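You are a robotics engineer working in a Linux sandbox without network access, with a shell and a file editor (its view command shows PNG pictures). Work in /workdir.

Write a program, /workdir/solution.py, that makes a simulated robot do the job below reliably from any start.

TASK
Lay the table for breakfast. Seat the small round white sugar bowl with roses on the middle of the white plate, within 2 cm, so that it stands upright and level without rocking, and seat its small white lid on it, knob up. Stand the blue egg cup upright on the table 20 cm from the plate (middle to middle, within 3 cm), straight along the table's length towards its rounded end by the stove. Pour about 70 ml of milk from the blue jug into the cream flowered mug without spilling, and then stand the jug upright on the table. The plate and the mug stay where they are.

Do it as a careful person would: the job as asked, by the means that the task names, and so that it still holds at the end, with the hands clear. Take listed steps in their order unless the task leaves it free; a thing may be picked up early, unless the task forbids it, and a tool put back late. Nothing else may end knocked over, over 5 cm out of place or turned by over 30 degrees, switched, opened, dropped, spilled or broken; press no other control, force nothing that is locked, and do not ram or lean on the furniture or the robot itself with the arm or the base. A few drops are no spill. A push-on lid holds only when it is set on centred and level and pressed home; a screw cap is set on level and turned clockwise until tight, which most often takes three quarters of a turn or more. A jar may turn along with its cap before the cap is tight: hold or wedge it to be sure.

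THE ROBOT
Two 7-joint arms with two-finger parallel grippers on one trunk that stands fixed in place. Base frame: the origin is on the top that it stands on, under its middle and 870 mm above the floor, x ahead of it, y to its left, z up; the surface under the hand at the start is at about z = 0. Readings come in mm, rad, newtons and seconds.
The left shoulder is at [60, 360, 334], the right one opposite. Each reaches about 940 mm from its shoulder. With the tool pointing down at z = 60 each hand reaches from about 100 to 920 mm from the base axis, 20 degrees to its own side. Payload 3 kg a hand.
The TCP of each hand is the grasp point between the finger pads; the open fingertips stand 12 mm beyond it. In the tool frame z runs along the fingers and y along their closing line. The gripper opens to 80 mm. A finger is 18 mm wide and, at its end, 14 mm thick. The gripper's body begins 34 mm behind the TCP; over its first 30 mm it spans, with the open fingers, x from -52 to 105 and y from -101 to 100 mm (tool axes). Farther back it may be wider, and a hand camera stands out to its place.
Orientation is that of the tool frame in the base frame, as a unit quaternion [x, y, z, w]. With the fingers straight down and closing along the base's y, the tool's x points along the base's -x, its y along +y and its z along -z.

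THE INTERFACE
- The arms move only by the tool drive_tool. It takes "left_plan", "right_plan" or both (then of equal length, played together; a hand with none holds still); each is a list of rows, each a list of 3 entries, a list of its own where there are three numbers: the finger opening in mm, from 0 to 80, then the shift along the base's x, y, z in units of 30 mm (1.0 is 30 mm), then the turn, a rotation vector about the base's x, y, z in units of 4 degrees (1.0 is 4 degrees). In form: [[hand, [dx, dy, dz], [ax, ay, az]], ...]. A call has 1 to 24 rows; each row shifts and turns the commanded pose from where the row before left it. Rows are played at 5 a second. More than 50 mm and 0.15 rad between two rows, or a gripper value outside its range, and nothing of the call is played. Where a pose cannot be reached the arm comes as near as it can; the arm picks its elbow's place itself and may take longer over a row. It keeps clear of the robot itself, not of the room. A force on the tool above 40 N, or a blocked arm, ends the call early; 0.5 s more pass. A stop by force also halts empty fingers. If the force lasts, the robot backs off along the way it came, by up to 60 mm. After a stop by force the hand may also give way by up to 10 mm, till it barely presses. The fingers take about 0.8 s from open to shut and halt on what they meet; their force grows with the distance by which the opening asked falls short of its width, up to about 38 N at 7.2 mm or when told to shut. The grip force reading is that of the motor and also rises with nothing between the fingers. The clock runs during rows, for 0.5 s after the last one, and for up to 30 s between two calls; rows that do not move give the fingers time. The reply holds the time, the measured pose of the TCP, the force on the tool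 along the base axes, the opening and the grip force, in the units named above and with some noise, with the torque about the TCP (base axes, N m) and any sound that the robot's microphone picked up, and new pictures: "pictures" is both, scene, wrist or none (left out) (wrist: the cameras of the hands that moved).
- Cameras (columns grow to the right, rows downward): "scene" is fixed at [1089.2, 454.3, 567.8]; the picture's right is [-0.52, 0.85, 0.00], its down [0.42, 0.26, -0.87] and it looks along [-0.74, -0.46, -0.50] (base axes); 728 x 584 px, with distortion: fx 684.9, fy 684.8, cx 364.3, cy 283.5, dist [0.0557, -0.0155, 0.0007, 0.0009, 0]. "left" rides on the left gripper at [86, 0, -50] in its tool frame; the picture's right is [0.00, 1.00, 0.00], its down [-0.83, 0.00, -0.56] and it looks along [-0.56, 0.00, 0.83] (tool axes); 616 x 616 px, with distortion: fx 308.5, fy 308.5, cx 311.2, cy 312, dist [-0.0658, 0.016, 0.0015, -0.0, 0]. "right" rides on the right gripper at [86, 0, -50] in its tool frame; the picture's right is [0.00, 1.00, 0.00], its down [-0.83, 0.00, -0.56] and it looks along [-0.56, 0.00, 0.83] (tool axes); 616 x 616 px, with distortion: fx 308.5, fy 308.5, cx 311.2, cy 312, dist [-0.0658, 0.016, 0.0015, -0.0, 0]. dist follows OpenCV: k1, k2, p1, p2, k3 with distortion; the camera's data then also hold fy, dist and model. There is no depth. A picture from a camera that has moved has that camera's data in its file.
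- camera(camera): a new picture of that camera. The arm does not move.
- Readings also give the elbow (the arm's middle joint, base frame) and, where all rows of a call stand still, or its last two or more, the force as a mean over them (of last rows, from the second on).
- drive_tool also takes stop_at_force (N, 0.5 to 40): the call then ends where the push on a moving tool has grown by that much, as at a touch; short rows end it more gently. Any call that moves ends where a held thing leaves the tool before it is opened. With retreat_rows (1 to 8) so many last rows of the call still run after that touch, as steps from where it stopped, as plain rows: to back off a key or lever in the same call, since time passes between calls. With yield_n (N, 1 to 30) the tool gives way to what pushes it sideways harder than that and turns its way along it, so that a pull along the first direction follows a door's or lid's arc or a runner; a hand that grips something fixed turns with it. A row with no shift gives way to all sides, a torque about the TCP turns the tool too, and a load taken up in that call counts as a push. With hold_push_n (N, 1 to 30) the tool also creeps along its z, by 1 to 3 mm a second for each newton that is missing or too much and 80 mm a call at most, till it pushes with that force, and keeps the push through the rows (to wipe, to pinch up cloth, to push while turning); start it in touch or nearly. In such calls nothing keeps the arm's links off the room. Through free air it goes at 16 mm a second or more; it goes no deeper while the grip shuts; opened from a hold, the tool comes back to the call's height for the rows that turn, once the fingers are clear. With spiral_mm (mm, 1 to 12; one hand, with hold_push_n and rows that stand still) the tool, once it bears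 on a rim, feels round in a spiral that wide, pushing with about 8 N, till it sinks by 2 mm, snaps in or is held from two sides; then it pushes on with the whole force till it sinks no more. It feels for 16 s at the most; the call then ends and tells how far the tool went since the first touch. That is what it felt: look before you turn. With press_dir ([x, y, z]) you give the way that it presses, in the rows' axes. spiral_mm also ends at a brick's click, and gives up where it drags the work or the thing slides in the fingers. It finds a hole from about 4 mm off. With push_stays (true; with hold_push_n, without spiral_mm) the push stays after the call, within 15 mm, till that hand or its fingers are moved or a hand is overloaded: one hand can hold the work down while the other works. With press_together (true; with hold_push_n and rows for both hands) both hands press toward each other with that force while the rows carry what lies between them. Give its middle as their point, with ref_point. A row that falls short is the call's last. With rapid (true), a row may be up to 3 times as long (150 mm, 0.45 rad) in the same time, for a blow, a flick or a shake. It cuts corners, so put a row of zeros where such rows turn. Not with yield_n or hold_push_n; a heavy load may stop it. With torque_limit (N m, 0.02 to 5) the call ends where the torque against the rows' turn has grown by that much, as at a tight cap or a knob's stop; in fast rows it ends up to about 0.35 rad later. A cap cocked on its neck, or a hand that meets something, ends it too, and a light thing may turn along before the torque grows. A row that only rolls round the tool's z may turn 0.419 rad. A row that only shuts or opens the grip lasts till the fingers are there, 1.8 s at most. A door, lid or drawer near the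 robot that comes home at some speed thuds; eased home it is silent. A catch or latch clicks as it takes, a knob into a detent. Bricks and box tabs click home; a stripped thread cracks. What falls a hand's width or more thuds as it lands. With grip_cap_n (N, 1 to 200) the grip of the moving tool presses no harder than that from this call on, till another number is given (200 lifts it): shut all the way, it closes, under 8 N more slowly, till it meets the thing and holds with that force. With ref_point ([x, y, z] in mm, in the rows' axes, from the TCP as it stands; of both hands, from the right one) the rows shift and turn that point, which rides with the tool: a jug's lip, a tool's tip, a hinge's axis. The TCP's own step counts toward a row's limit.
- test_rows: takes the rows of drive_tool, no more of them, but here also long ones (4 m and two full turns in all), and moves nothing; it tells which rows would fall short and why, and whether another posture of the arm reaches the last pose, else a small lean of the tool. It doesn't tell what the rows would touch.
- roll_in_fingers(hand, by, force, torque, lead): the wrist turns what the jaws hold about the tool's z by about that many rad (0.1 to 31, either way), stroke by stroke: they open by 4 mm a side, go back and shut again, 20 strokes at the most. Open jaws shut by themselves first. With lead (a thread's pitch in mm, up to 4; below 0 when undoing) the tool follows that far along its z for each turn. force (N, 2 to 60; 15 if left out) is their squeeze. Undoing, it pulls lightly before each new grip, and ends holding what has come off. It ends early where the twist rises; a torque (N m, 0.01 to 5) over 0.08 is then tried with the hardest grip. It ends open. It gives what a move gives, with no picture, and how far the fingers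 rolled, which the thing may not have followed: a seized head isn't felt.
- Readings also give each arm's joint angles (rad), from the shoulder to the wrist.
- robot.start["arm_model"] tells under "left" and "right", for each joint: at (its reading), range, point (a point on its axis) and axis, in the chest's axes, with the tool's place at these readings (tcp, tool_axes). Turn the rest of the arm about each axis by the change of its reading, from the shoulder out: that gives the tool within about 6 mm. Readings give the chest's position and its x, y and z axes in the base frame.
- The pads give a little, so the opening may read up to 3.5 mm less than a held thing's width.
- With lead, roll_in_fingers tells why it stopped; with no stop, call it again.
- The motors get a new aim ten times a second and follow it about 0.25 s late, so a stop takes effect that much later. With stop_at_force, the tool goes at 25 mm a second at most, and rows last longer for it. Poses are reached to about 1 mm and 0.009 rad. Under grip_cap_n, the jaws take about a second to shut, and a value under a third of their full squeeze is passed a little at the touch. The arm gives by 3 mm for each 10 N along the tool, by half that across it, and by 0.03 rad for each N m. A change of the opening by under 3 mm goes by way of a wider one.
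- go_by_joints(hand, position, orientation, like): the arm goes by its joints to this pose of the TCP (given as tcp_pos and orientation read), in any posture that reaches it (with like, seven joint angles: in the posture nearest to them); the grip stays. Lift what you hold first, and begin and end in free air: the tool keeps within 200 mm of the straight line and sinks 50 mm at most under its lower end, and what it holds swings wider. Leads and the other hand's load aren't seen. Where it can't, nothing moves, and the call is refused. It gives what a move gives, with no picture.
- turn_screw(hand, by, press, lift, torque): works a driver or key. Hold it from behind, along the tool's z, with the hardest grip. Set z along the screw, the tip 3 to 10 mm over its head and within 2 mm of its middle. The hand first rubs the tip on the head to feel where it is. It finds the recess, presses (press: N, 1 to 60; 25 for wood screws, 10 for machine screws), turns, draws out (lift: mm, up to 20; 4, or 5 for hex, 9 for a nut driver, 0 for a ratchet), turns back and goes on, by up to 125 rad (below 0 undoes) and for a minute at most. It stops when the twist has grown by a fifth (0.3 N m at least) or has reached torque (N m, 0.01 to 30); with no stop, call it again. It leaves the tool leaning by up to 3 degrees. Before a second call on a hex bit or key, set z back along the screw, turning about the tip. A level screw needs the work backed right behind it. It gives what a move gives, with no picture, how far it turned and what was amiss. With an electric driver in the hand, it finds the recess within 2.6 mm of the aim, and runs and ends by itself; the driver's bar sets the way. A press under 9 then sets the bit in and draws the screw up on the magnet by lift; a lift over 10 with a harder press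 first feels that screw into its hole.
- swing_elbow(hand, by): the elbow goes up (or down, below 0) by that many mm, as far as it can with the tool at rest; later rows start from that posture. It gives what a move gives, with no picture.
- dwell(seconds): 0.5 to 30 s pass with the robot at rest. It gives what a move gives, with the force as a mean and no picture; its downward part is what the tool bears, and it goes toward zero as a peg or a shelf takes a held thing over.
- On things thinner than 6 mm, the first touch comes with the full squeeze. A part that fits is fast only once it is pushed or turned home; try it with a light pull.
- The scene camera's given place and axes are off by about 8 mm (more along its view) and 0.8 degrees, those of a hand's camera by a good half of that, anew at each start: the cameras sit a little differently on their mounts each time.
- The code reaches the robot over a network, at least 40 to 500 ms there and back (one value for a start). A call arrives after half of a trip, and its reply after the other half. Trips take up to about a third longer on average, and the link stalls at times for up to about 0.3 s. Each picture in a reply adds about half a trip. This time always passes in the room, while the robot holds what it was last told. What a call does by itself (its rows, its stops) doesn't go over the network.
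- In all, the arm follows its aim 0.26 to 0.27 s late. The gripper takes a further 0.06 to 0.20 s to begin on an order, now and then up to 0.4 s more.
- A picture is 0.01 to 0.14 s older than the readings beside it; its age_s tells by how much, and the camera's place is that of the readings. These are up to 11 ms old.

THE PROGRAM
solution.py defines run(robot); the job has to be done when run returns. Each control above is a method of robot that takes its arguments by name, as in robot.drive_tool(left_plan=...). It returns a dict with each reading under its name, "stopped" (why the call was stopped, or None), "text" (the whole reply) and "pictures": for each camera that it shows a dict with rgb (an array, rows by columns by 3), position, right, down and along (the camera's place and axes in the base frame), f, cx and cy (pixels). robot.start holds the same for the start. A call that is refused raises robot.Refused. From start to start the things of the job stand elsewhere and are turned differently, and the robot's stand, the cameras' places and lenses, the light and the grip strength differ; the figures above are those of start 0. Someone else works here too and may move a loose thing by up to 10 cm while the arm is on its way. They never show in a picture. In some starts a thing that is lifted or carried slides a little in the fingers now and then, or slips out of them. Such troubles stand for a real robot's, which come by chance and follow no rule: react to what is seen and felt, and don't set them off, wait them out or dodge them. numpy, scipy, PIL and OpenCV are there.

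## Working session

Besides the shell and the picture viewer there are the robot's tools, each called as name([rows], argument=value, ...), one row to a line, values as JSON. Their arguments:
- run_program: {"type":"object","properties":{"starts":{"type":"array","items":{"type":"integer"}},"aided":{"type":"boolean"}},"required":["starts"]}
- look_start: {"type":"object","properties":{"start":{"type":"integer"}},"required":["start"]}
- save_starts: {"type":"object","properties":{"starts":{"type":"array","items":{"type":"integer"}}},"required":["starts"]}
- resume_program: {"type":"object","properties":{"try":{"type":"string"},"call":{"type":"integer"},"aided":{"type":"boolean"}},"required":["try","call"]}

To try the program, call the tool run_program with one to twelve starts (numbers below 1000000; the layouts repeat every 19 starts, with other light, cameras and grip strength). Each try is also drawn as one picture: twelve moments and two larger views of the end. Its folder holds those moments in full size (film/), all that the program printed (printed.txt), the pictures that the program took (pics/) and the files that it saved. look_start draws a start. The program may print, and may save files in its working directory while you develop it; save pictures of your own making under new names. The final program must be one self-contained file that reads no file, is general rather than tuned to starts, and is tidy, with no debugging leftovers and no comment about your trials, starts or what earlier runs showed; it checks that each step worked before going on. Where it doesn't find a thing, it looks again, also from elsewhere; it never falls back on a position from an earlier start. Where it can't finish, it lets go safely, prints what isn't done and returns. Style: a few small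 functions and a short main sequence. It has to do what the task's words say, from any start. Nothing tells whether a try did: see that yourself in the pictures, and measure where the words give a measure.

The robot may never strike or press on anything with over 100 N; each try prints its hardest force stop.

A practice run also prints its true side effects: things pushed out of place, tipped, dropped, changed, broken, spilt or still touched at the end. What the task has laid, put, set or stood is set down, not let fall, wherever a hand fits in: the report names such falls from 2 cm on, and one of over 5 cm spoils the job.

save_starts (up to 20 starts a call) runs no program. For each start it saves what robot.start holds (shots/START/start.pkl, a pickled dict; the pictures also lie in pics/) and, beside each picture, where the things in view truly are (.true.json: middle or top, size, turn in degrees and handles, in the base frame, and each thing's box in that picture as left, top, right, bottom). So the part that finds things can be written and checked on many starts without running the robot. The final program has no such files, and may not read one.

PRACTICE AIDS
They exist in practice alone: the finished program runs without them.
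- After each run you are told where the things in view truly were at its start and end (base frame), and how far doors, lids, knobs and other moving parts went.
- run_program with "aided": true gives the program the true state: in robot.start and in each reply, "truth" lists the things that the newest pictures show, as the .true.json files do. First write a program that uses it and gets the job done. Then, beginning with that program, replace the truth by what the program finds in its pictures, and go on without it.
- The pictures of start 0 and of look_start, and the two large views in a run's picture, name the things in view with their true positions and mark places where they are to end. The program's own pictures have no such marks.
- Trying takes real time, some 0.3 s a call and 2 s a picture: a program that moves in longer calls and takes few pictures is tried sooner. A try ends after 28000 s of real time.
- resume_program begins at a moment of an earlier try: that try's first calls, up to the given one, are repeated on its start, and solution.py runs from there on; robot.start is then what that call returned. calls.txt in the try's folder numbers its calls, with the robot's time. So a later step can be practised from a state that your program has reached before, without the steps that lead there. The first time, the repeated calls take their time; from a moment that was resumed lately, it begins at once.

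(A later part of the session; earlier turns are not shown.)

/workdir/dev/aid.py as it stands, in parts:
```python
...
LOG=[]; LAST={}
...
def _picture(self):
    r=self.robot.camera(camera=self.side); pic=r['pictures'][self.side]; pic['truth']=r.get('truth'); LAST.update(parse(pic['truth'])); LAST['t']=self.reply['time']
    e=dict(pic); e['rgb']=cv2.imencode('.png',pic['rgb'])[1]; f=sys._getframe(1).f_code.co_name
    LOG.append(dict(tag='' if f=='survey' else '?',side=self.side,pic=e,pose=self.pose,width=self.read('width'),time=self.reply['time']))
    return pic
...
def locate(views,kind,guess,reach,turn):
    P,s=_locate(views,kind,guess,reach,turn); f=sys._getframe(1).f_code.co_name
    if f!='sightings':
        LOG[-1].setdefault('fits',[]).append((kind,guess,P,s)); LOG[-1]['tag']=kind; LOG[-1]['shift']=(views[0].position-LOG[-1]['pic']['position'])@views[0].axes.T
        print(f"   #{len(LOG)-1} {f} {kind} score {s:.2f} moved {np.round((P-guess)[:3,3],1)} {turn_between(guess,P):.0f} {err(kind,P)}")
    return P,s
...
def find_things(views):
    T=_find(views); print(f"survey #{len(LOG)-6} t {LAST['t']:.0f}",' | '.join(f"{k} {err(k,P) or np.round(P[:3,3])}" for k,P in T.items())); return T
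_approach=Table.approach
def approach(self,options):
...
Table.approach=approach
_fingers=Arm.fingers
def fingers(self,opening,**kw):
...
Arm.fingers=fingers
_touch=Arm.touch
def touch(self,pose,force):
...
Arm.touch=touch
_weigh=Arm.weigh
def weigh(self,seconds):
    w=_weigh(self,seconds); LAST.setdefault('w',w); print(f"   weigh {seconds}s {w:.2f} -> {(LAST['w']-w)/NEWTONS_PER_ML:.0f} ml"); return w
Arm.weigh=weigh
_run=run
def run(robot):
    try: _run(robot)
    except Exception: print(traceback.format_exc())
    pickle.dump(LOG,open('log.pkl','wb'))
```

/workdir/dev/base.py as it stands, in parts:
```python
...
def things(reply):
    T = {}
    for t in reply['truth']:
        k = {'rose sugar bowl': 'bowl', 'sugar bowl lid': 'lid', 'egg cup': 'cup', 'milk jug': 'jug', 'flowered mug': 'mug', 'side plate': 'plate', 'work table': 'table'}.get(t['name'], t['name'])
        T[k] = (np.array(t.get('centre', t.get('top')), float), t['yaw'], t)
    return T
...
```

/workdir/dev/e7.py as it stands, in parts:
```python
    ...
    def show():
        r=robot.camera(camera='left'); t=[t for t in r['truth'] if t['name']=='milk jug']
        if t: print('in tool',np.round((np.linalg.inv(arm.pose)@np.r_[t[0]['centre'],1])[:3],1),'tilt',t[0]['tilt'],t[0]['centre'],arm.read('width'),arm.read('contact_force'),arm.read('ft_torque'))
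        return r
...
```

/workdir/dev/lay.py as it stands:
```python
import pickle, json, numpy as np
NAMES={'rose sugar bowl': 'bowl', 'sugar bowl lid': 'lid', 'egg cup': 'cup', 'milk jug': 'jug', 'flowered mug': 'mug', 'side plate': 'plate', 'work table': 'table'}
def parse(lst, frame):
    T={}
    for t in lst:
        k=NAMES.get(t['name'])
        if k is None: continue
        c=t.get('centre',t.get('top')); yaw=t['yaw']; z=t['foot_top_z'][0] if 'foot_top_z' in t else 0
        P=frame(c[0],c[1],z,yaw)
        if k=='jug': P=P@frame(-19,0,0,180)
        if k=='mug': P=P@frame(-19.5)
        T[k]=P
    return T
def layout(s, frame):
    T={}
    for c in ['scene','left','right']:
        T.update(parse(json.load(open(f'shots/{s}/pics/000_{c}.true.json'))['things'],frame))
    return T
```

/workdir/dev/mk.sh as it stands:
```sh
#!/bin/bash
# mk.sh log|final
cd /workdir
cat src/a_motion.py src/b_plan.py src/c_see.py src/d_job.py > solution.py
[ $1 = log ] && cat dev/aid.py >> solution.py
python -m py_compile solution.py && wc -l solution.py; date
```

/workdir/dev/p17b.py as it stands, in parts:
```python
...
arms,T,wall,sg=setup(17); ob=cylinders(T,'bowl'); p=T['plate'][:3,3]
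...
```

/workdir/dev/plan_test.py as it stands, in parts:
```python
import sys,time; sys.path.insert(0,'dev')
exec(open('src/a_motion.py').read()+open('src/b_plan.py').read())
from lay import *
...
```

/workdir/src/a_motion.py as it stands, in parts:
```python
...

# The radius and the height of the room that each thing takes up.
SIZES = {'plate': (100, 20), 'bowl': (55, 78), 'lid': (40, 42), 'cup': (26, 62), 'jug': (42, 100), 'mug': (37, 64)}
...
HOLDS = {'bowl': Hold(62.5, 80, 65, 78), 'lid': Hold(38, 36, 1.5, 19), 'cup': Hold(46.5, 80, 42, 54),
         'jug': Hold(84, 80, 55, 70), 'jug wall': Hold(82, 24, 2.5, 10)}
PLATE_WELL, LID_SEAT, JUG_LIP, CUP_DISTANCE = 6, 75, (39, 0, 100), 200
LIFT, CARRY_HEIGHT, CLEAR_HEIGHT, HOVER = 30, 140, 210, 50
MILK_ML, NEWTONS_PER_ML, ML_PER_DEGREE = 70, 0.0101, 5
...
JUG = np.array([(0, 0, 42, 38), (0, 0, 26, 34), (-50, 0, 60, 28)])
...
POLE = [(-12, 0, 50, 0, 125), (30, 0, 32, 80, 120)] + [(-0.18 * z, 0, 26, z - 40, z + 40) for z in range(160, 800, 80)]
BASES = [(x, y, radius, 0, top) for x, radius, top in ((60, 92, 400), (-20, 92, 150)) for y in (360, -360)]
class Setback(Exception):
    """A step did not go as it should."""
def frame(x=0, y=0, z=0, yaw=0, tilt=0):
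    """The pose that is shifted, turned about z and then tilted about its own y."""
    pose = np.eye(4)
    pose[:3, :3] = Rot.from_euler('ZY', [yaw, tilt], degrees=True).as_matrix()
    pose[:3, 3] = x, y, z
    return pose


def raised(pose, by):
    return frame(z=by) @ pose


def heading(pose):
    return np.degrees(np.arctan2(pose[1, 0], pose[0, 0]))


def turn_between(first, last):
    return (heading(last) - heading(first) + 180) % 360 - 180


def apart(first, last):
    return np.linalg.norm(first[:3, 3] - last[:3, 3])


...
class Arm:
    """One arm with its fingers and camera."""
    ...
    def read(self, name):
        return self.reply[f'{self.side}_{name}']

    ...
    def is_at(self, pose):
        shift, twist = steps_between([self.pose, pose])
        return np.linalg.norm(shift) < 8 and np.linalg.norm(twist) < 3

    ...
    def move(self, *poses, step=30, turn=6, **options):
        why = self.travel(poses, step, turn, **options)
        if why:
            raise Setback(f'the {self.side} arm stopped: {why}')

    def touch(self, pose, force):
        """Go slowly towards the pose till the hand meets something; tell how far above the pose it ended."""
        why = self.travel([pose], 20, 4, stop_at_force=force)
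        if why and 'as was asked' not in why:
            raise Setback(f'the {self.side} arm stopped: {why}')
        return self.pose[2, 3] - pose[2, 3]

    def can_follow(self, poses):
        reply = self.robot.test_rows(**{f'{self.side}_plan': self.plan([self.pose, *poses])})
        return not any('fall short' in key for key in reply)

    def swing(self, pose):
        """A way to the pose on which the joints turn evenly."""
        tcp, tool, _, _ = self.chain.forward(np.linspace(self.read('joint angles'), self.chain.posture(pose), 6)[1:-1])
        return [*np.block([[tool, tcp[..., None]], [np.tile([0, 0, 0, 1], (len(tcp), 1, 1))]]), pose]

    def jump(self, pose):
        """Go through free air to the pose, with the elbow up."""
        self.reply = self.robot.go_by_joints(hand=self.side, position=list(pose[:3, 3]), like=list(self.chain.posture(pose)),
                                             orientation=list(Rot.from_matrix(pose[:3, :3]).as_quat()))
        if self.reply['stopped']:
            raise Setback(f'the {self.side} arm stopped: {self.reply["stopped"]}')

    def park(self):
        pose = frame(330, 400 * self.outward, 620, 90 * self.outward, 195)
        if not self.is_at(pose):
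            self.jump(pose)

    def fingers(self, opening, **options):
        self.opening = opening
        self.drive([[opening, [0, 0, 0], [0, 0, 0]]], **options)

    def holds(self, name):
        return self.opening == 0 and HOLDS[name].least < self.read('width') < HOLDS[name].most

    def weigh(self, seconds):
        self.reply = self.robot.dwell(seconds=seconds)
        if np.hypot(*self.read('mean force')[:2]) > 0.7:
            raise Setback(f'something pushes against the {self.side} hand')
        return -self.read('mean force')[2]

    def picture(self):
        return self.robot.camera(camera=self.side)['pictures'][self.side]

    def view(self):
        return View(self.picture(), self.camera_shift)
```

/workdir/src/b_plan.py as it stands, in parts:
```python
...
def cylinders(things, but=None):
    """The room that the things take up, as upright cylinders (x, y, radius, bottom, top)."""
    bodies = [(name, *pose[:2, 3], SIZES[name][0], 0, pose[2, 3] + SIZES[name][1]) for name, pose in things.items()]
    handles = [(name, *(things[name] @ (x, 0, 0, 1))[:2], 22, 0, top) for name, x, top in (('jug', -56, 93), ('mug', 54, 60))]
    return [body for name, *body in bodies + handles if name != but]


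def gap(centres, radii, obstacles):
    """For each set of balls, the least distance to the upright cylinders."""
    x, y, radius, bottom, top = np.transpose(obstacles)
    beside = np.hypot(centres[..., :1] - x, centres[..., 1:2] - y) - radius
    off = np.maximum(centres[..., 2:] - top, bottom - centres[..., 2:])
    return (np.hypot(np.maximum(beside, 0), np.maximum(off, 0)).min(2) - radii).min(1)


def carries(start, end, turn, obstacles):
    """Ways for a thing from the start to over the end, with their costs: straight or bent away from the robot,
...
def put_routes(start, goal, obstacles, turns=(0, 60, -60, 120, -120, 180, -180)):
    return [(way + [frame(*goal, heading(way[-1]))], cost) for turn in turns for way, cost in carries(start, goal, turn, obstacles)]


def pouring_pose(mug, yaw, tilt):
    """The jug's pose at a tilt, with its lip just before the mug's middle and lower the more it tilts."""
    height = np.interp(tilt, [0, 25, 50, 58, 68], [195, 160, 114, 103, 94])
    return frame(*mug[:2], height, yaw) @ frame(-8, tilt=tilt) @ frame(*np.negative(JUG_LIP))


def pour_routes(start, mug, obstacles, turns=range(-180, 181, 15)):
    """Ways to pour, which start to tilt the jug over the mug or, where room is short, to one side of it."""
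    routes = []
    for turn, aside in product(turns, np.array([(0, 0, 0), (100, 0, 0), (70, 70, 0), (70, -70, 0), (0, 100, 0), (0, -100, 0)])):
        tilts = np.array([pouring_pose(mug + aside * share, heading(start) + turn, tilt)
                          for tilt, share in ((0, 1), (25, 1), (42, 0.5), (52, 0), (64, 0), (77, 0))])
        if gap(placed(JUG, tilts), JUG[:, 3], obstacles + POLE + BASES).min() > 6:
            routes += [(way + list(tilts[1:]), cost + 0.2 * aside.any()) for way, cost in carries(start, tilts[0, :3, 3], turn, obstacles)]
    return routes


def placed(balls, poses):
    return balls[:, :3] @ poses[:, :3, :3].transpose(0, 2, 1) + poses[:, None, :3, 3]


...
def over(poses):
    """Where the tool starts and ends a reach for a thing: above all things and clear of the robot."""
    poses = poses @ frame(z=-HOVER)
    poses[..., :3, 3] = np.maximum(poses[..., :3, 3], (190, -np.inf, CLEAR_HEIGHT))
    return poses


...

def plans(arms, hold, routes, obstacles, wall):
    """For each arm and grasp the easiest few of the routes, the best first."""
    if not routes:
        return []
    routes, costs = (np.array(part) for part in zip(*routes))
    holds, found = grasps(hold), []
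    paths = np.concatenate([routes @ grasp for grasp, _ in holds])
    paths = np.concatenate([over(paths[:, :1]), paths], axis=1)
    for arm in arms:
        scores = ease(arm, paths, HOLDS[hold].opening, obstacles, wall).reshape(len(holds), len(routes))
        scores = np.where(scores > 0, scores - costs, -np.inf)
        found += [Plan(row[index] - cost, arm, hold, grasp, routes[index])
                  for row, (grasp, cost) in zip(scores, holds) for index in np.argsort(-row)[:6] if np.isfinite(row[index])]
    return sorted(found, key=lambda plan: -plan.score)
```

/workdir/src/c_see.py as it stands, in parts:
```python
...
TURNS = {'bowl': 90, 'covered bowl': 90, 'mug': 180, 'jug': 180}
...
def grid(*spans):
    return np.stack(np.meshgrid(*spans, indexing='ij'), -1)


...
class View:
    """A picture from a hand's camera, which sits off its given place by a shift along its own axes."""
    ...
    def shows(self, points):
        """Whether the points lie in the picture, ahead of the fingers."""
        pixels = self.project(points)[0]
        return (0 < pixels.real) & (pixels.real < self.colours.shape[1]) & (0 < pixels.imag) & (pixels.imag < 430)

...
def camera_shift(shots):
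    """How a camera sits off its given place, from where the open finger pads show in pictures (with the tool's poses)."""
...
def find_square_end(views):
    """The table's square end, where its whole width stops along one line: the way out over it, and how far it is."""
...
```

```bash
cd /workdir; python - <<'E'
def sub(path, old, new, n=1):
    s=open(path).read(); assert s.count(old)>=1, old; open(path,'w').write(s.replace(old,new,n))
B='src/b_plan.py'
sub(B,"return frame(*mug[:2], height, yaw) @","return frame(*mug + (0, 0, height), yaw) @")
s=open(B).read(); a=s.index("def pour_routes"); b=s.index("def placed")
s=s[:a]+'''def pour_routes(start, mug, obstacles, turns=range(-180, 181, 15)):
    """Ways to pour, which start to tilt the jug over the mug or, where room is short, to one side of it."""
    routes, tilts = [], (0, 12, 25, 33, 42, 47, 52, 58, 64, 70, 77)
    asides = [np.zeros(3)] + [(frame(yaw=yaw) @ (150, 0, 20, 1))[:3] for yaw in range(-90, 91, 45)]
    for turn, aside in product(turns, asides):
        poses = np.array([pouring_pose(mug + aside * np.interp(tilt, [0, 25, 52], [1, 0.75, 0]), heading(start) + turn, tilt)
                          for tilt in tilts])
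        if gap(placed(JUG, poses), JUG[:, 3], obstacles + POLE + BASES).min() > 8:
            routes += [(way + list(poses[2::2]), cost + 0.2 * aside.any())
                       for way, cost in carries(start, poses[0, :3, 3], turn, obstacles)]
    return routes


'''+s[b:]
open(B,'w').write(s)
E
python dev/plan_test.py "[6]" j;  python dev/plan_test.py "range(19)" 2>&1 | cut -c1-230
```

```text
6 bowl NONE | lid NONE | cup NONE | jug l lean20 sp51 h94 0.45 (17) 2.0
0 bowl r lean25 sp180 h72 0.69 (248) | lid l lean0 sp180 h114 0.84 (618) | cup l lean0 sp180 h50 0.86 (842) | jug r lean20 sp51 h94 0.47 (12) 10.9
1 bowl l lean15 sp180 h50 0.85 (180) | lid r lean0 sp-120 h114 0.84 (426) | cup l lean0 sp180 h50 0.93 (870) | jug r lean20 sp-51 h30 0.57 (12) 10.8
2 bowl r lean33 sp180 h72 0.17 (131) | lid r lean33 sp150 h114 0.26 (202) | cup r lean15 sp-150 h50 0.85 (426) | jug l lean20 sp51 h94 0.47 (6) 8.6
3 bowl l lean15 sp-130 h50 0.60 (216) | lid l lean0 sp180 h114 0.84 (756) | cup l lean0 sp180 h50 0.86 (689) | jug r lean20 sp-51 h94 0.68 (18) 13.5
4 bowl r lean0 sp180 h50 0.93 (447) | lid r lean0 sp-120 h114 0.84 (713) | cup r lean0 sp180 h50 0.93 (816) | jug l lean20 sp51 h94 -0.14 (6) | relayed l lean20 sp51 h94 0.73 [450. 300.] 60 ; l lean20 sp51 h94 0.73 [450.   0.] -15
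5 bowl r lean15 sp-0 h72 0.82 (626) | lid r lean0 sp180 h114 0.84 (844) | cup l lean0 sp-30 h50 0.86 (774) | jug l lean20 sp51 h94 0.41 (6) 13.9
6 bowl l lean33 sp-25 h72 0.09 (156) | lid r lean0 sp180 h114 0.84 (636) | cup l lean0 sp-0 h153 0.78 (510) | jug l lean20 sp51 h94 0.45 (17) 9.1
7 bowl l lean0 sp-0 h50 0.91 (312) | lid r lean15 sp180 h114 0.70 (360) | cup l lean0 sp-120 h30 0.91 (520) | jug r lean20 sp51 h94 0.73 (24) 10.3
8 bowl l lean0 sp180 h50 0.93 (396) | lid l lean0 sp60 h114 0.84 (702) | cup l lean0 sp180 h50 0.93 (762) | jug r lean20 sp-51 h94 0.19 (12) | relayed l lean20 sp51 h94 0.73 [300.   0.] 75 ; l lean20 sp51 h94 0.73 [300.   0.] 60 ;
9 bowl r lean33 sp180 h50 0.50 (123) | lid r lean33 sp60 h114 0.48 (228) | cup r lean15 sp-120 h50 0.71 (371) | jug l lean20 sp-51 h94 0.73 (24) 13.2
10 bowl l lean25 sp180 h50 0.72 (174) | lid l lean0 sp180 h114 0.84 (660) | cup l lean0 sp180 h30 0.96 (964) | jug l lean20 sp-51 h94 0.73 (12) 11.2
11 bowl r lean0 sp180 h50 0.93 (554) | lid r lean0 sp180 h114 0.84 (684) | cup r lean0 sp180 h30 0.96 (888) | jug l lean20 sp-51 h94 0.70 (6) 13.2
12 bowl r lean15 sp180 h72 0.82 (328) | lid r lean0 sp180 h114 0.77 (552) | cup l lean0 sp-150 h50 0.93 (736) | jug NONE | relayed l lean20 sp51 h94 0.73 [450. 300.] 75 ; l lean20 sp51 h94 0.73 [ 450. -300.] 0 ; l lean20 sp51 h94 
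13 bowl r lean25 sp-25 h50 0.53 (347) | lid r lean15 sp-150 h114 0.76 (601) | cup l lean0 sp-90 h50 0.93 (835) | jug l lean20 sp-51 h94 0.66 (12) 18.9
14 bowl l lean0 sp180 h72 0.90 (404) | lid l lean0 sp180 h114 0.84 (624) | cup l lean15 sp-60 h50 0.85 (489) | jug r lean20 sp51 h50 -0.32 (2) | relayed l lean20 sp51 h94 0.73 [450.   0.] 30 ; l lean20 sp51 h94 0.73 [450. 300.] 60
15 bowl l lean0 sp-0 h50 0.93 (348) | lid r lean0 sp180 h114 0.84 (540) | cup r lean0 sp180 h50 0.93 (702) | jug r lean20 sp-51 h94 0.64 (12) 18.2
16 bowl r lean15 sp-0 h92 0.73 (335) | lid r lean15 sp180 h114 0.70 (372) | cup l lean0 sp180 h30 0.96 (610) | jug r lean20 sp-51 h30 -0.01 (12) | relayed l lean20 sp51 h94 0.73 [450.   0.] 150 ; l lean20 sp51 h94 0.73 [ 450. -300
17 bowl l lean0 sp-0 h50 0.40 (215) | lid r lean0 sp180 h140 0.80 (824) | cup l lean15 sp-60 h50 0.85 (666) | jug l lean20 sp-51 h94 -0.06 (6) | relayed l lean20 sp51 h94 0.73 [ 450. -300.] 165 ; l lean20 sp51 h94 0.73 [450. 300.]
18 bowl l lean0 sp180 h50 0.93 (461) | lid r lean0 sp180 h114 0.84 (672) | cup l lean0 sp-150 h50 0.86 (816) | jug l lean20 sp51 h114 0.65 (18) 14.7
```

```bash
cd /workdir; cat > src/d_job.py <<'E'


Held = namedtuple('Held', 'arm hold origin ways_back')


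class Table:
    """The two arms and what they know of the table."""

    def __init__(self, robot):
        self.arms, self.held = [Arm(robot, 'left'), Arm(robot, 'right')], None
        self.things, self.to_round_end, self.wall = {}, None, None
        self.lid_seated, self.jug_moved, self.full_weight, self.poured = False, False, None, 0
        self.misses, self.setbacks, self.random = 0, 0, np.random.default_rng(0)

    def park(self):
        for arm in self.arms:
            arm.park()

    def survey(self):
        """Look the table over with both hands, from other places if the last look missed something."""
        self.park()
        views = [view for arm in self.arms for view in arm.look_around((0, -30, 40, 70)[self.misses % 4])]
        self.misses += 1
        if self.wall is None:
            way, distance = find_square_end(views)
            self.to_round_end, self.wall = -way, np.r_[way, distance + 100]
        self.things = find_things(views)
        missing = [name for name in SIZES if name not in self.things]
        if missing:
            raise Setback(f'not seen standing: {", ".join(missing)}')
        self.misses = 0

    def look(self, view, name, least=0.45):
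        """Find a thing exactly, near where it is thought to be; at least a share of its outline must show."""
        pose, score = locate([view], name, self.things[name], (14, 14, 0), TURNS.get(name, 0))
        if score < least:
            raise Setback(f'the {name} is not where it was')
        self.things[name] = pose
        return pose

    def goal(self, name):
        """Where a thing belongs."""
        shift = {'bowl': (0, 0, PLATE_WELL), 'lid': (0, 0, LID_SEAT), 'cup': CUP_DISTANCE * self.to_round_end}[name]
        return frame(*shift) @ self.things[STANDS_BY[name]]

    def is_done(self, step):
        if step == 'milk':
            return self.poured > MILK_ML - 10 and 'jug' in self.things
        if not {step, STANDS_BY[step]} <= self.things.keys() or step == 'lid' and not self.lid_seated:
            return False
        return apart(self.things[step], self.goal(step)) < 15

    def free_spots(self, name):
        """A few clear places on the table, well apart."""
        spots = grid(range(240, 481, 40), range(-520, 521, 40), [0]).reshape(-1, 3)
        room = np.minimum(gap(spots[:, None], 0, cylinders(self.things, name) + POLE + BASES),
                          self.wall[2] - 150 - spots[:, :2] @ self.wall[:2])
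        chosen = []
        for index in np.argsort(-room):
            if room[index] > 100 and all(np.linalg.norm(spots[index] - spot) > 150 for spot in chosen):
                chosen.append(spots[index])
        return chosen

    def approach(self, options):
        """Bring a hand close over the start of the best plan that its arm can follow; vary the choice after setbacks."""
        self.park()
        for plan in sorted(options, key=lambda plan: self.random.normal(-plan.score, 0.05 * self.setbacks)):
            path = plan.route @ plan.grasp
            way_in, hover = plan.arm.swing(over(path[0])), path[0] @ frame(z=-HOVER)
            if plan.arm.can_follow([*way_in, hover, *path]):
                plan.arm.opening = HOLDS[plan.hold].opening
                plan.arm.move(*way_in, step=45, turn=8)
                plan.arm.move(hover, step=20)
                return plan
        return None

    def pick(self, name, hold, routes, least=-np.inf):
        """Take a thing and lift it a little, for the best of the routes that a function gives; return that plan."""
        obstacles = cylinders(self.things, name)
        options = plans(self.arms, hold, routes(self.things[name], obstacles), obstacles, self.wall)
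        plan = self.approach([plan for plan in options if plan.score > least])
        if not plan:
            return None
        arm, start = plan.arm, self.look(plan.arm.view(), name)
        if abs(turn_between(plan.route[0], start)) > 15:
            self.let_go()
            return self.pick(name, hold, routes, least)
        arm.move(start @ plan.grasp @ frame(z=-HOVER))
        if arm.touch(start @ plan.grasp, 4) > 3:
            raise Setback(f'the fingers met something over the {name}')
        arm.fingers(0, grip_cap_n=25)
        if not arm.holds(hold):
            raise Setback(f'the fingers did not close on the {name} as they should')
        self.held = Held(arm, hold, start @ plan.grasp, [])
        arm.move(raised(self.held.origin, 15), step=8)
        return plan

    def take_along(self, poses, step=20, turn=5, **options):
        """Move the hand that holds a thing, keeping the way back in mind."""
        arm, hold, _, ways_back = self.held
        ways_back.append([arm.pose])
        arm.move(*poses, step=step, turn=turn, **options)
        ways_back[-1][:0] = poses[-2::-1]
        if not arm.holds(hold):
            raise Setback('the fingers lost their hold')

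    def grasp_seen(self, view, name, grasp):
        """The tool's pose on the thing that it holds, as the camera shows it."""
        tool = self.held.arm.pose
        pose, score = locate([view], name, tool @ np.linalg.inv(grasp), (8, 8, 3), 10 * (name in TURNS))
        if score < 0.3:
            raise Setback(f'the {name} does not sit in the fingers as it should')
        return np.linalg.inv(pose) @ tool

    def release(self):
        arm, hold, _, _ = self.held
        self.held = None
        arm.fingers(HOLDS[hold].opening)
        arm.travel([arm.pose @ frame(z=-HOVER)], 15, 4)

    def let_go(self):
        """Set what is held back where it stood, and draw the hands up."""
        if self.held:
            arm, hold, origin, ways_back = self.held
            while ways_back and arm.holds(hold):
                arm.travel(ways_back.pop(), 20, 5)
            if arm.holds(hold):
                arm.travel([raised(origin, 15), raised(origin, -12)], 20, 4, stop_at_force=2.5)
            self.release()
        for arm in self.arms:
            if arm.pose[2, 3] < CLEAR_HEIGHT - 5:
                arm.fingers(arm.opening or 80)
                arm.travel([arm.pose @ frame(z=-HOVER), over(arm.pose)], 30, 6)
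            arm.opening = 80

    def put(self, name, routes, onto=None):
        """Move a thing by one of the routes; if it goes onto another thing, centre it on that by sight."""
        plan = self.pick(name, name, routes)
        if not plan:
            raise Setback(f'no arm can take the {name} there')
        arm, grasp, end = plan.arm, plan.grasp, plan.route[-1].copy()
        self.take_along(plan.route[1:-1] @ grasp)
        if onto:
            aside = frame(*frame(yaw=heading(arm.pose))[:2, 0] * -60) @ arm.pose
            if arm.can_follow([aside]):
                self.take_along([aside])
            view = arm.view()
            end[:2, 3], grasp = self.look(view, onto, 0.3)[:2, 3], self.grasp_seen(view, name, grasp)
            self.take_along([frame(*end[:2, 3], plan.route[-2][2, 3], heading(end)) @ grasp])
        self.take_along([raised(end, 25) @ grasp])
        self.held.ways_back.append([arm.pose])
        if not 1 < arm.touch(raised(end, -12) @ grasp, 2.5) < 20:
            raise Setback(f'the {name} did not come to rest at its height')
        self.release()
        self.things[name] = end
        self.look(arm.view(), name)
        self.let_go()

    def lay(self, name):
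        """Put the bowl, the lid or the egg cup where it belongs."""
        if name == 'bowl' and apart(self.things['lid'], self.goal('lid')) < 20:
            self.put('lid', lambda start, obstacles: [route for spot in self.free_spots('lid')[:3]
                                                      for route in put_routes(start, spot, obstacles, [0])])
        self.put(name, lambda start, obstacles: put_routes(start, self.goal(name)[:3, 3], obstacles),
                 STANDS_BY[name] if name != 'cup' else None)
        if name == 'lid':
            self.lid_seated = apart(self.things['lid'], self.goal('lid')) < 3.5
        if not self.is_done(name):
            raise Setback(f'the {name} is off its place')

    def stand_jug_handily(self):
        """Stand the jug in a place and turned in a way from which an arm can pour."""
        mug, obstacles, stands = self.things['mug'][:3, 3], cylinders(self.things, 'jug'), []
        for spot in self.free_spots('jug')[:6]:
            routes = [route for yaw in range(0, 360, 15) for route in pour_routes(frame(*spot, yaw), mug, obstacles, [0])]
            stands += plans(self.arms, 'jug wall', routes, obstacles, self.wall, 1)
        self.put('jug', lambda start, obstacles: [
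            (route, cost - stand.score) for stand in stands
            for route, cost in put_routes(start, stand.route[0][:3, 3], obstacles, [turn_between(start, stand.route[0])])])

    def take_jug_to_mug(self):
        """Bring the jug, tilted short of pouring, to the mug; return the grasp on it and its heading."""
        def routes(start, obstacles):
            return pour_routes(start, self.things['mug'][:3, 3], obstacles)
        plan = self.pick('jug', 'jug wall', routes, -0.1)
        if not plan:
            self.stand_jug_handily()
            plan = self.pick('jug', 'jug wall', routes)
        if not plan:
            raise Setback('no arm can pour from the jug')
        arm, planned_mug = plan.arm, self.things['mug']
        grasp = self.grasp_seen(arm.view(), 'jug', plan.grasp)
        self.full_weight = self.full_weight or arm.weigh(30)
        self.take_along(plan.route[1:8] @ grasp)
        for pose in plan.route[8:11]:
            self.take_along([frame(*(self.things['mug'] - planned_mug)[:3, 3]) @ pose @ grasp], 12, 3, stop_at_force=5)
            view = arm.view()
            if view.shows(raised(planned_mug, SIZES['mug'][1])[:3, 3]):
                self.look(view, 'mug', 0.25)
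        return grasp, heading(plan.route[7])

    def pour(self):
        """Tilt the jug step by step till it has lost the milk's weight, then stand it back."""
        grasp, yaw = self.take_jug_to_mug()
        tilt = 52
        while tilt < 95:
            self.poured = (self.full_weight - self.held.arm.weigh(3 if self.poured < 30 else 20)) / NEWTONS_PER_ML
            if self.poured > MILK_ML - 3:
                break
            tilt += np.clip(0.7 * (MILK_ML - self.poured) / ML_PER_DEGREE, 0.8, 4)
            self.take_along([pouring_pose(self.things['mug'][:3, 3], yaw, tilt) @ grasp], 8, 1.5, stop_at_force=5)
        self.let_go()


def run(robot):
    table = Table(robot)
    for _ in range(10):
        try:
            table.survey()
            if all(map(table.is_done, STEPS)):
                print('The table is laid.')
                return
            for step in STEPS:
                if not table.is_done(step):
                    table.pour() if step == 'milk' else table.lay(step)
        except (Setback, robot.Refused) as why:
            print(f'Setback: {why}.')
            table.setbacks += 1
            table.let_go()
    print('Not done or not checked:', ', '.join(step for step in STEPS if not table.is_done(step)) or 'the last look')
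E
python - <<'E'
def sub(path, old, new, n=1):
    s=open(path).read(); assert s.count(old)>=1, old; open(path,'w').write(s.replace(old,new,n))
A='src/a_motion.py'; B='src/b_plan.py'
sub(A,'''        return View(self.picture(), self.camera_shift)
''','''        return View(self.picture(), self.camera_shift)

    def look_around(self, shift):
        """Views of the table from the parking place and two more; the first ones also calibrate the camera."""
        shots = [(self.picture(), self.pose)]
        for y in (410, 130):
            self.jump(frame(385 + shift, (y - shift) * self.outward, 420, 0, 206 - shift / 10))
            shots.append((self.picture(), self.pose))
        self.park()
        if self.camera_shift is None:
            self.camera_shift = camera_shift(shots)
        return [View(picture, self.camera_shift) for picture, _ in shots]
''')
sub(A,'''        if not self.is_at(pose):
            self.jump(pose)
''','''        if not self.is_at(pose):
            self.jump(pose)
        if self.read('width') < 78:
            self.fingers(80)
''')
sub(A,"# The radius and the height","STEPS = ('bowl', 'lid', 'cup', 'milk')\nSTANDS_BY = {'bowl': 'plate', 'lid': 'bowl', 'cup': 'plate'}\n# The radius and the height")
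sub(B,"def plans(arms, hold, routes, obstacles, wall):","def plans(arms, hold, routes, obstacles, wall, few=6):")
sub(B,"[:6] if","[:few] if")
sub('src/d_job.py',"            arm.opening = 80\n","")
sub('src/d_job.py',"self.lid_seated, self.jug_moved, self.full_weight, self.poured = False, False, None, 0","self.lid_seated, self.full_weight, self.poured = False, None, 0")
D='dev/aid.py'
sub(D,"tag='' if f=='survey' else '?'","tag='' if f=='look_around' else '?'")
sub(D,"_fingers=Arm.fingers","""_travel=Arm.travel
def travel(self,poses,step,turn,**kw):
    why=_travel(self,poses,step,turn,**kw)
    if why and 'as was asked' not in why: print('   STOP',why,'at',np.round(self.pose[:3,3]),'aim',np.round(poses[-1][:3,3]),'t',self.reply['time'],'F',self.read('contact_force'),'w',self.read('width'),'q',self.read('joint angles'),[l for l in self.reply['text'].split('\\n') if not l.startswith(('left_','right_','chest','time','truth'))][:4])
    elif why and kw['stop_at_force']<3: print('   contact',round(self.pose[2,3]-poses[-1][2,3]-12,1))
    return why
Arm.travel=travel
_fingers=Arm.fingers""")
s=open(D).read(); a=s.index("_touch=Arm.touch"); b=s.index("_weigh=Arm.weigh"); open(D,'w').write(s[:a]+s[b:])
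sub(D,"""-> {(LAST['w']-w)/NEWTONS_PER_ML:.0f} ml")""","""-> {(LAST['w']-w)/NEWTONS_PER_ML:.0f} ml side {self.read('mean force')[:2]}")""")
sub(D,"    try: _run(robot)\n","    try: _run(robot)\n")
sub(D,"_approach=Table.approach","""_view=Arm.view
def view(self):
    v=_view(self); LOG[-1]['shift']=self.camera_shift; return v
Arm.view=view
_approach=Table.approach""")
E
dev/mk.sh log
```

```text
857 solution.py
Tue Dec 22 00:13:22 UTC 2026
```

run_program(starts=[36,25,33,29], aided=true)

```text
start 36: the program ran to its end; ended at 560 s after 217 calls; force stops 0; side effects: none; picture: runs/028_start36/film.png
truly, at the start (base frame, mm): rose sugar bowl middle [25.0, -152.0, 39.0], turned -45.0 degrees; side plate top [164.0, 34.0, 6.0], turned -180.0 degrees; sugar bowl lid middle [336.0, -136.0, 21.0], turned -163.0 degrees; egg cup middle [436.0, 90.0, 31.0], turned -141.0 degrees; milk jug middle [254.0, 499.0, 50.0], turned 72.0 degrees; flowered mug middle [471.0, 387.0, 32.0], turned -55.0 degrees; side plate middle [164.0, 34.0, 10.0], turned -180.0 degrees
truly, at the end (base frame, mm): rose sugar bowl middle [162.0, 32.0, 45.0], turned -45.0 degrees; side plate top [164.0, 34.0, 6.0], turned -180.0 degrees; sugar bowl lid middle [164.0, 31.0, 102.0], turned 150.0 degrees; egg cup middle [164.0, -165.0, 31.0], turned -140.0 degrees; work table top [200.0, 60.0, 0.0], turned -180.0 degrees; milk jug middle [485.0, 138.0, 50.0], turned 24.0 degrees; flowered mug middle [471.0, 387.0, 32.0], turned -55.0 degrees
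813 -> #0 lid right score 0.78 lean -0 spin 150 height 140 to [163.  32. 140.] t 144
   #9 look lid score 0.91 moved [0.8 0.2 0. ] 0 err [-0.5 -0.1  0. ]
   grip 3.4 20.2 [-0.3, -0.8, -0.2] None
   #10 look bowl score 0.70 moved [-1.8  0.5  0. ] -4 err [-0.8  0.6  0. ] yaw -2
   #10 grasp_seen lid score 0.67 moved [-0.3  0.  -1.1] 0 err [-1.1  0.5  1. ]
   contact -0.6
   #11 look lid score 0.86 moved [ 1.7 -1.3  0. ] 0 err [-1.1  0.3  0. ]
plan 652 -> #0 cup left score 0.85 lean 15 spin 180 height 50 to [ 165. -166.   50.] t 193
   #12 look cup score 0.74 moved [0. 0. 0.] 0 err [-0.1 -0.   0. ]
   grip 47.4 20.0 [0.5, 0.5, -0.2] None
   contact -2.1
   #13 look cup score 0.73 moved [-1.6  0.7  0. ] 0 err [-1.  -0.4  0. ]
Setback: it found no way there; nothing moved.
survey #14 t 243 plate err [-1.2 -1.4  0. ] | jug err [-4.1 -1.3  0. ] yaw -2 | cup err [-1.5 -0.2  0. ] | mug err [-1.  -0.5  0. ] yaw -2 | bowl err [ 0.1 -2.  -0. ] yaw 0 | lid err [-1.9 -1.   0. ]
plan 0 -> None
plan 76 -> #6 jug left score 0.91 lean 33 spin -0 height 30 to [480. 120.  30.] t 284
   #20 look jug score 0.81 moved [2.5 2.5 0. ] 0 err [-1.6  1.3  0. ] yaw -2
   grip 61.1 19.9 [1.2, -0.6, 0.0] None
   contact -0.1
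   #21 look jug score 0.78 moved [0.6 3.6 0. ] 2 err [-0.3  1.7  0. ] yaw -0
plan 12 -> #7 jug wall left score 0.69 lean 20 spin -51 height 94 to [458. 449.  94.] t 325
   #22 look jug score 0.76 moved [-1.4 -1.4  0. ] 0 err [-1.7  0.3  0. ] yaw 0
   grip 6.4 20.0 [-0.2, -0.1, -1.3] None
   #23 grasp_seen jug score 0.78 moved [0.4 2.  2. ] -5 err [1.4 1.8 1.6] yaw 0
   weigh 30s 3.56 -> 0 ml side [0.03, -0.03]
   #24 look mug score 0.75 moved [1.5 0.  0. ] -8 err [ 0.4 -0.5  0. ] yaw -10
   #25 look mug score 0.52 moved [-0.   0.4  0. ] 8 err [ 0.4 -0.1  0. ] yaw -2
   #26 look mug score 0.39 moved [0.7 0.4 0. ] -72 err [1.2 0.3 0. ] yaw -74
   weigh 3s 3.49 -> 7 ml side [0.0, -0.03]
   weigh 3s 3.70 -> -14 ml side [0.06, -0.16]
   weigh 3s 3.54 -> 2 ml side [0.08, 0.08]
   weigh 3s 3.40 -> 16 ml side [-0.11, 0.07]
   weigh 3s 3.15 -> 41 ml side [-0.01, 0.22]
   weigh 20s 2.98 -> 57 ml side [-0.02, 0.02]
   weigh 20s 2.90 -> 65 ml side [0.03, 0.03]
   weigh 20s 2.90 -> 65 ml side [0.05, 0.06]
   weigh 20s 2.87 -> 68 ml side [0.04, -0.01]
   contact 5.6
survey #27 t 556 plate err [-0.8 -1.5  0. ] | jug err [-1.  -1.4  0. ] yaw 0 | cup err [-1.7 -0.4  0. ] | mug err [-1.1 -0.2  0. ] yaw -1 | bowl err [ 0.3 -1.9  0. ] yaw 0 | lid err [-1.7 -0.9  0. ]
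The table is laid.

start 25: the program ran to its end; ended at 446 s after 168 calls; force stops 0; side effects: none; picture: runs/028_start25/film.png
truly, at the start (base frame, mm): rose sugar bowl middle [244.0, 457.0, 39.0], turned -124.0 degrees; side plate top [478.0, -44.0, 6.0], turned 0.0 degrees; sugar bowl lid middle [407.0, 341.0, 21.0], turned 103.0 degrees; egg cup middle [335.0, -42.0, 31.0], turned 170.0 degrees; work table top [250.0, -10.0, 0.0], turned 0.0 degrees; milk jug middle [509.0, -324.0, 50.0], turned 145.0 degrees; flowered mug middle [256.0, -389.0, 32.0], turned -125.0 degrees; side plate middle [478.0, -44.0, 10.0], turned 0.0 degrees
truly, at the end (base frame, mm): rose sugar bowl middle [478.0, -45.0, 45.0], turned -122.0 degrees; sugar bowl lid middle [481.0, -44.0, 102.0], turned 103.0 degrees; egg cup middle [478.0, 155.0, 31.0], turned 169.0 degrees; work table top [250.0, -10.0, 0.0], turned 0.0 degrees; milk jug middle [237.0, -179.0, 50.0], turned -89.0 degrees; flowered mug middle [256.0, -389.0, 32.0], turned -125.0 degrees
e 0.73 moved [ 0.  -0.2  0. ] 1 err [-0.3 -0.5  0. ] yaw 0
plan 678 -> #0 lid right score 0.84 lean -0 spin 180 height 114 to [478. -46. 114.] t 107
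   #9 look lid score 0.89 moved [-1.  1.  0.] 0 err [-0.9 -0.2  0. ]
   grip 15.3 24.2 [1.1, -0.2, 0.0] None
   #10 look bowl score 0.68 moved [0.9 0.  0. ] 2 err [ 0.6 -0.5  0. ] yaw 2
   #10 grasp_seen lid score 0.65 moved [-1.1 -0.3  0. ] 0 err [-0.9 -0.2  0.5]
   contact 0.2
   #11 look lid score 0.78 moved [1.4 1.  0. ] 0 err [-1.  -0.5  0. ]
Setback: it found no way there; nothing moved.
survey #12 t 153 plate err [-1.1 -1.3  0. ] | jug err [-0.5 -1.1  0. ] yaw -0 | cup err [-1.3 -0.5  0. ] | mug err [-1.3 -2.6  0. ] yaw -1 | bowl err [ 0.9 -0.4  0. ] yaw 2 | lid err [-2.1 -1.4  0. ]
plan 575 -> #4 cup right score 0.78 lean -0 spin -150 height 153 to [477. 155. 153.] t 183
   #18 look cup score 0.80 moved [-0.6  0.   0. ] 0 err [-1.9 -0.5  0. ]
   grip 47.3 23.8 [0.4, -0.5, 0.6] None
   contact 0.4
   #19 look cup score 0.81 moved [ 0.4 -0.4  0. ] 0 err [-0.6 -0.7  0. ]
plan 0 -> None
plan 321 -> #0 jug left score 0.90 lean 15 spin -0 height 30 to [ 240. -160.   30.] t 241
   #20 look jug score 0.73 moved [0.  0.3 0. ] 0 err [-0.5 -0.9  0. ] yaw -0
   grip 60.8 24.1 [-0.1, 0.4, -0.7] None
   contact -0.2
   #21 look jug score 0.72 moved [ 0.  -2.2  0. ] -0 err [ 0.  -3.2  0. ] yaw -0
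plan 12 -> #0 jug wall left score 0.25 lean 20 spin 51 height 94 to [ 331. -293.   94.] t 278
   #22 look jug score 0.80 moved [1.6 2.4 0. ] 0 err [ 1.6 -0.7  0. ] yaw -0
   grip 6.2 33.9 [0.8, -0.7, 0.5] None
   #23 grasp_seen jug score 0.72 moved [ 0.9 -1.8 -1.1] 1 err [ 2.6 -2.1  1.2] yaw 1
   weigh 30s 3.52 -> 0 ml side [0.05, 0.02]
   #24 look mug score 0.32 moved [-11.6   8.5   0. ] 110 err [-12.9   6.    0. ] yaw 110
   #25 look mug score 0.69 moved [12.1 -8.5  0. ] -167 err [-0.8 -2.5  0. ] yaw -57
   #26 look mug score 0.40 moved [-0.3 -0.6  0. ] 20 err [-1.1 -3.1  0. ] yaw -38
   weigh 3s 3.58 -> -6 ml side [-0.05, -0.02]
   weigh 3s 3.55 -> -3 ml side [-0.01, -0.1]
   weigh 3s 3.48 -> 4 ml side [0.12, 0.03]
   weigh 3s 3.29 -> 23 ml side [-0.05, 0.07]
   weigh 3s 3.16 -> 36 ml side [-0.05, -0.01]
   weigh 20s 2.91 -> 60 ml side [-0.01, 0.06]
   weigh 20s 2.84 -> 67 ml side [0.03, 0.02]
   contact 2.1
survey #27 t 443 plate err [-0.9 -1.5  0. ] | jug err [-1.8  0.3  0. ] yaw 2 | cup err [-0.  -1.9  0. ] | mug err [-3.9 -1.7  0. ] yaw 2 | bowl err [ 1.2 -0.4  0. ] yaw 2 | lid err [-1.8 -1.4  0. ]
The table is laid.

start 33: the program ran to its end; ended at 2200 s after 844 calls; force stops 0; side effects: none; picture: runs/028_start33/film.png
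truly, at the start (base frame, mm): rose sugar bowl middle [339.0, -373.0, 39.0], turned -150.0 degrees; side plate top [177.0, -27.0, 6.0], turned 180.0 degrees; sugar bowl lid middle [286.0, -237.0, 21.0], turned 154.0 degrees; egg cup middle [391.0, -74.0, 31.0], turned 111.0 degrees; work table top [200.0, -40.0, 0.0], turned 180.0 degrees; milk jug middle [17.0, 215.0, 50.0], turned -133.0 degrees; flowered mug middle [393.0, 184.0, 32.0], turned -48.0 degrees
truly, at the end (base frame, mm): rose sugar bowl middle [174.0, -27.0, 45.0], turned -149.0 degrees; sugar bowl lid middle [175.0, -28.0, 102.0], turned 180.0 degrees; egg cup middle [178.0, -229.0, 31.0], turned 111.0 degrees; work table top [200.0, -40.0, 0.0], turned 180.0 degrees; milk jug middle [468.0, -215.0, 50.0], turned -138.0 degrees; flowered mug middle [393.0, 184.0, 32.0], turned -48.0 degrees
1.1  0. ] yaw -1
   #92 grasp_seen lid score 0.68 moved [-1.   0.1 -0.1] 0 err [-0.5  0.1  0.8]
   contact -0.9
   #93 look lid score 0.84 moved [ 2.2 -3.1  0. ] 0 err [ 0.1 -0.2  0. ]
Setback: the lid is off its place.
survey #94 t 1868 plate err [-1.4 -2.4  0. ] | jug err [ 2.  -3.8  0. ] yaw -2 | cup err [-0.6  0.7  0. ] | mug err [ 1.5 -2.4  0. ] yaw -0 | bowl err [ 0.  -3.4  0. ] yaw -2 | lid err [-2.  -0.4  0. ]
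plan 814 -> #13 lid left score 0.80 lean -0 spin -90 height 140 to [174. -30. 140.] t 1907
   #100 look lid score 0.83 moved [2.6 0.6 0. ] 0 err [0.6 0.2 0. ]
   grip 15.2 22.2 [0.3, -0.7, 0.3] None
   #101 look bowl score 0.66 moved [1.9 2.9 0. ] 6 err [ 2.  -0.5  0. ] yaw 4
   #101 grasp_seen lid score 0.62 moved [ 0.6 -0.7  1. ] 0 err [ 0.3 -0.8  0.8]
   contact 0.4
   #102 look lid score 0.82 moved [ 0.8 -0.2  0. ] 0 err [1.7 0.3 0. ]
plan 480 -> #1 cup left score 0.82 lean -15 spin 30 height 30 to [ 179. -229.   30.] t 1951
   #103 look cup score 0.81 moved [ 1.  -1.4  0. ] 0 err [ 0.4 -0.7  0. ]
   grip 47.6 20.2 [0.3, 0.2, 0.8] None
   contact -1.4
   #104 look cup score 0.79 moved [1.2 0.2 0. ] 0 err [ 2.3 -0.2  0. ]
plan 0 -> None
plan 16 -> #0 jug right score 0.69 lean -25 spin -150 height 50 to [ 480. -200.   50.] t 2009
   #105 look jug score 0.79 moved [-1.3  2.6  0. ] 0 err [ 0.7 -1.2  0. ] yaw -2
   grip 61.0 20.1 [-0.3, 0.0, -0.2] None
   contact -0.5
   #106 look jug score 0.84 moved [ 0.2 -2.2  0. ] -0 err [ 0.3 -2.1  0. ] yaw -2
plan 24 -> #8 jug wall right score 0.69 lean 20 spin -51 height 94 to [336. 209.  94.] t 2052
   #107 look jug score 0.76 moved [ 0.5 -0.3  0. ] 0 err [ 0.8 -2.3  0. ] yaw -2
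   grip 6.2 30.8 [-0.4, -0.3, 0.2] None
   #108 grasp_seen jug score 0.70 moved [-0.2 -2.1  1.3] -2 err [-0.7 -1.5  1.5] yaw 0
   weigh 30s 3.55 -> 0 ml side [0.02, 0.04]
   #109 look mug score 0.83 moved [0.5 0.7 0. ] 0 err [ 2.  -1.6  0. ] yaw 0
   #110 look mug score 0.44 moved [-2.3  0.2  0. ] -153 err [-0.3 -1.5  0. ] yaw -153
   weigh 3s 3.59 -> -4 ml side [-0.03, 0.04]
   weigh 3s 3.59 -> -4 ml side [-0.03, 0.05]
   weigh 3s 3.58 -> -3 ml side [0.09, -0.07]
   weigh 3s 3.41 -> 14 ml side [0.17, -0.1]
   weigh 3s 3.12 -> 43 ml side [0.01, 0.12]
   weigh 20s 2.85 -> 69 ml side [0.03, 0.01]
   contact 0.1
survey #112 t 2197 plate err [-0.8 -3.8  0. ] | jug err [-0.1 -0.8  0. ] yaw -0 | cup err [-2.1 -1.2  0. ] | mug err [ 1.5 -2.2  0. ] yaw -0 | bowl err [ 0.1 -2.2  0. ] yaw -1 | lid err [-0.9 -1.2  0. ]
The table is laid.

start 29: the program ran to its end; ended at 1582 s after 592 calls; force stops 0; side effects: none; picture: runs/028_start29/film.png
truly, at the start (base frame, mm): rose sugar bowl middle [93.0, -196.0, 39.0], turned -142.0 degrees; side plate top [291.0, 54.0, 6.0], turned -180.0 degrees; sugar bowl lid middle [386.0, -328.0, 21.0], turned -105.0 degrees; egg cup middle [542.0, -71.0, 31.0], turned -52.0 degrees; work table top [250.0, 110.0, 0.0], turned -180.0 degrees; milk jug middle [439.0, 403.0, 50.0], turned 100.0 degrees; flowered mug middle [553.0, 142.0, 32.0], turned -36.0 degrees
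truly, at the end (base frame, mm): rose sugar bowl middle [290.0, 54.0, 45.0], turned -146.0 degrees; side plate top [291.0, 54.0, 6.0], turned -180.0 degrees; sugar bowl lid middle [290.0, 54.0, 102.0], turned -90.0 degrees; egg cup middle [289.0, -149.0, 31.0], turned -106.0 degrees; work table top [250.0, 110.0, 0.0], turned -180.0 degrees; milk jug middle [438.0, 402.0, 50.0], turned 94.0 degrees; flowered mug middle [553.0, 142.0, 32.0], turned -36.0 degrees

survey #82 t 1219 plate err [-0.9  0.3  0. ] | jug err [-2.5  0.9  0. ] yaw -1 | cup err [-1.   1.2  0. ] | mug err [-1.1 -0.2  0. ] yaw 0 | bowl err [-1.9  1.1  0. ] yaw -0 | lid err [-2.  -0.4  0. ]
plan 198 -> #39 bowl left score 0.50 lean 33 spin 180 height 50 to [290.  54.  50.] t 1254
   #88 look bowl score 0.66 moved [ 1.  -1.2  0. ] 2 err [-0.9 -0.1  0. ] yaw 1
   grip 74.7 22.8 [-1.4, 0.1, 4.0] None
   #89 look plate score 0.58 moved [-0.7 -0.5  0. ] 0 err [-1.7 -0.2  0. ]
   #89 grasp_seen bowl score 0.58 moved [ 0.2  0.  -2.5] 3 err [-0.8 -0.   1.2] yaw 3
   contact 0.6
   #90 look bowl score 0.70 moved [-0.  0. -0.] -3 err [-0.7 -0.2 -0. ] yaw 0
plan 660 -> #152 lid right score 0.69 lean 15 spin -150 height 140 to [289.  54. 140.] t 1298
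   #91 look lid score 0.94 moved [1.1 0.  0. ] 0 err [-0.9 -0.4  0. ]
   grip 3.5 22.6 [-0.3, 0.1, 2.4] None
   #92 look bowl score 0.68 moved [ 0.  -0.6  0. ] -2 err [-0.7 -0.7 -0. ] yaw -1
   #92 grasp_seen lid score 0.63 moved [-0.5 -1.5 -2.3] 0 err [-0.7 -1.2  1.2]
   contact 0.3
   #93 look lid score 0.82 moved [0.2 0.  0. ] 0 err [-0.5 -0.7  0. ]
plan 936 -> #381 cup right score 0.69 lean 15 spin -30 height 140 to [ 289. -146.  140.] t 1351
   #94 look cup score 0.80 moved [ 0. -2.  0.] 0 err [-1.  -0.8  0. ]
   grip 47.8 23.0 [-0.2, -0.3, 0.4] None
   contact -1.0
   #95 look cup score 0.76 moved [ 0.7 -3.6  0. ] 0 err [ 1.  -0.8  0. ]
plan 12 -> #2 jug wall left score 0.72 lean 20 spin -51 height 94 to [541. 200.  94.] t 1388
   #96 look jug score 0.75 moved [ 0.8 -1.6  0. ] 0 err [-1.7 -0.7  0. ] yaw -1
   grip 6.5 23.3 [0.3, 0.0, 0.2] None
   #97 grasp_seen jug score 0.70 moved [-2.1  0.6  0.6] -5 err [-0.5  0.7  1. ] yaw -1
   weigh 30s 3.59 -> 0 ml side [0.0, 0.02]
   #98 look mug score 0.72 moved [ 2.4 -0.5  0. ] 0 err [ 1.2 -0.7  0. ] yaw 0
   #99 look mug score 0.44 moved [-0.2  1.   0. ] 5 err [1.  0.3 0. ] yaw 6
   weigh 3s 3.57 -> 2 ml side [0.1, 0.0]
   weigh 3s 3.58 -> 1 ml side [-0.08, 0.14]
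   weigh 3s 3.50 -> 9 ml side [-0.06, -0.03]
   weigh 3s 3.32 -> 27 ml side [0.0, 0.09]
   weigh 3s 3.04 -> 54 ml side [-0.14, 0.15]
   weigh 20s 2.98 -> 60 ml side [0.07, -0.03]
   weigh 20s 2.97 -> 61 ml side [-0.01, -0.02]
   weigh 20s 2.84 -> 74 ml side [0.05, -0.1]
   contact 0.6
survey #101 t 1579 plate err [-0.9  0.1  0. ] | jug err [-2.4  0.8  0. ] yaw -0 | cup err [-0.9  1.7  0. ] | mug err [-0.1  1.3  0. ] yaw 2 | bowl err [-1.1 -0.2  0. ] yaw -1 | lid err [-1.1 -0.2  0. ]
The table is laid.
```

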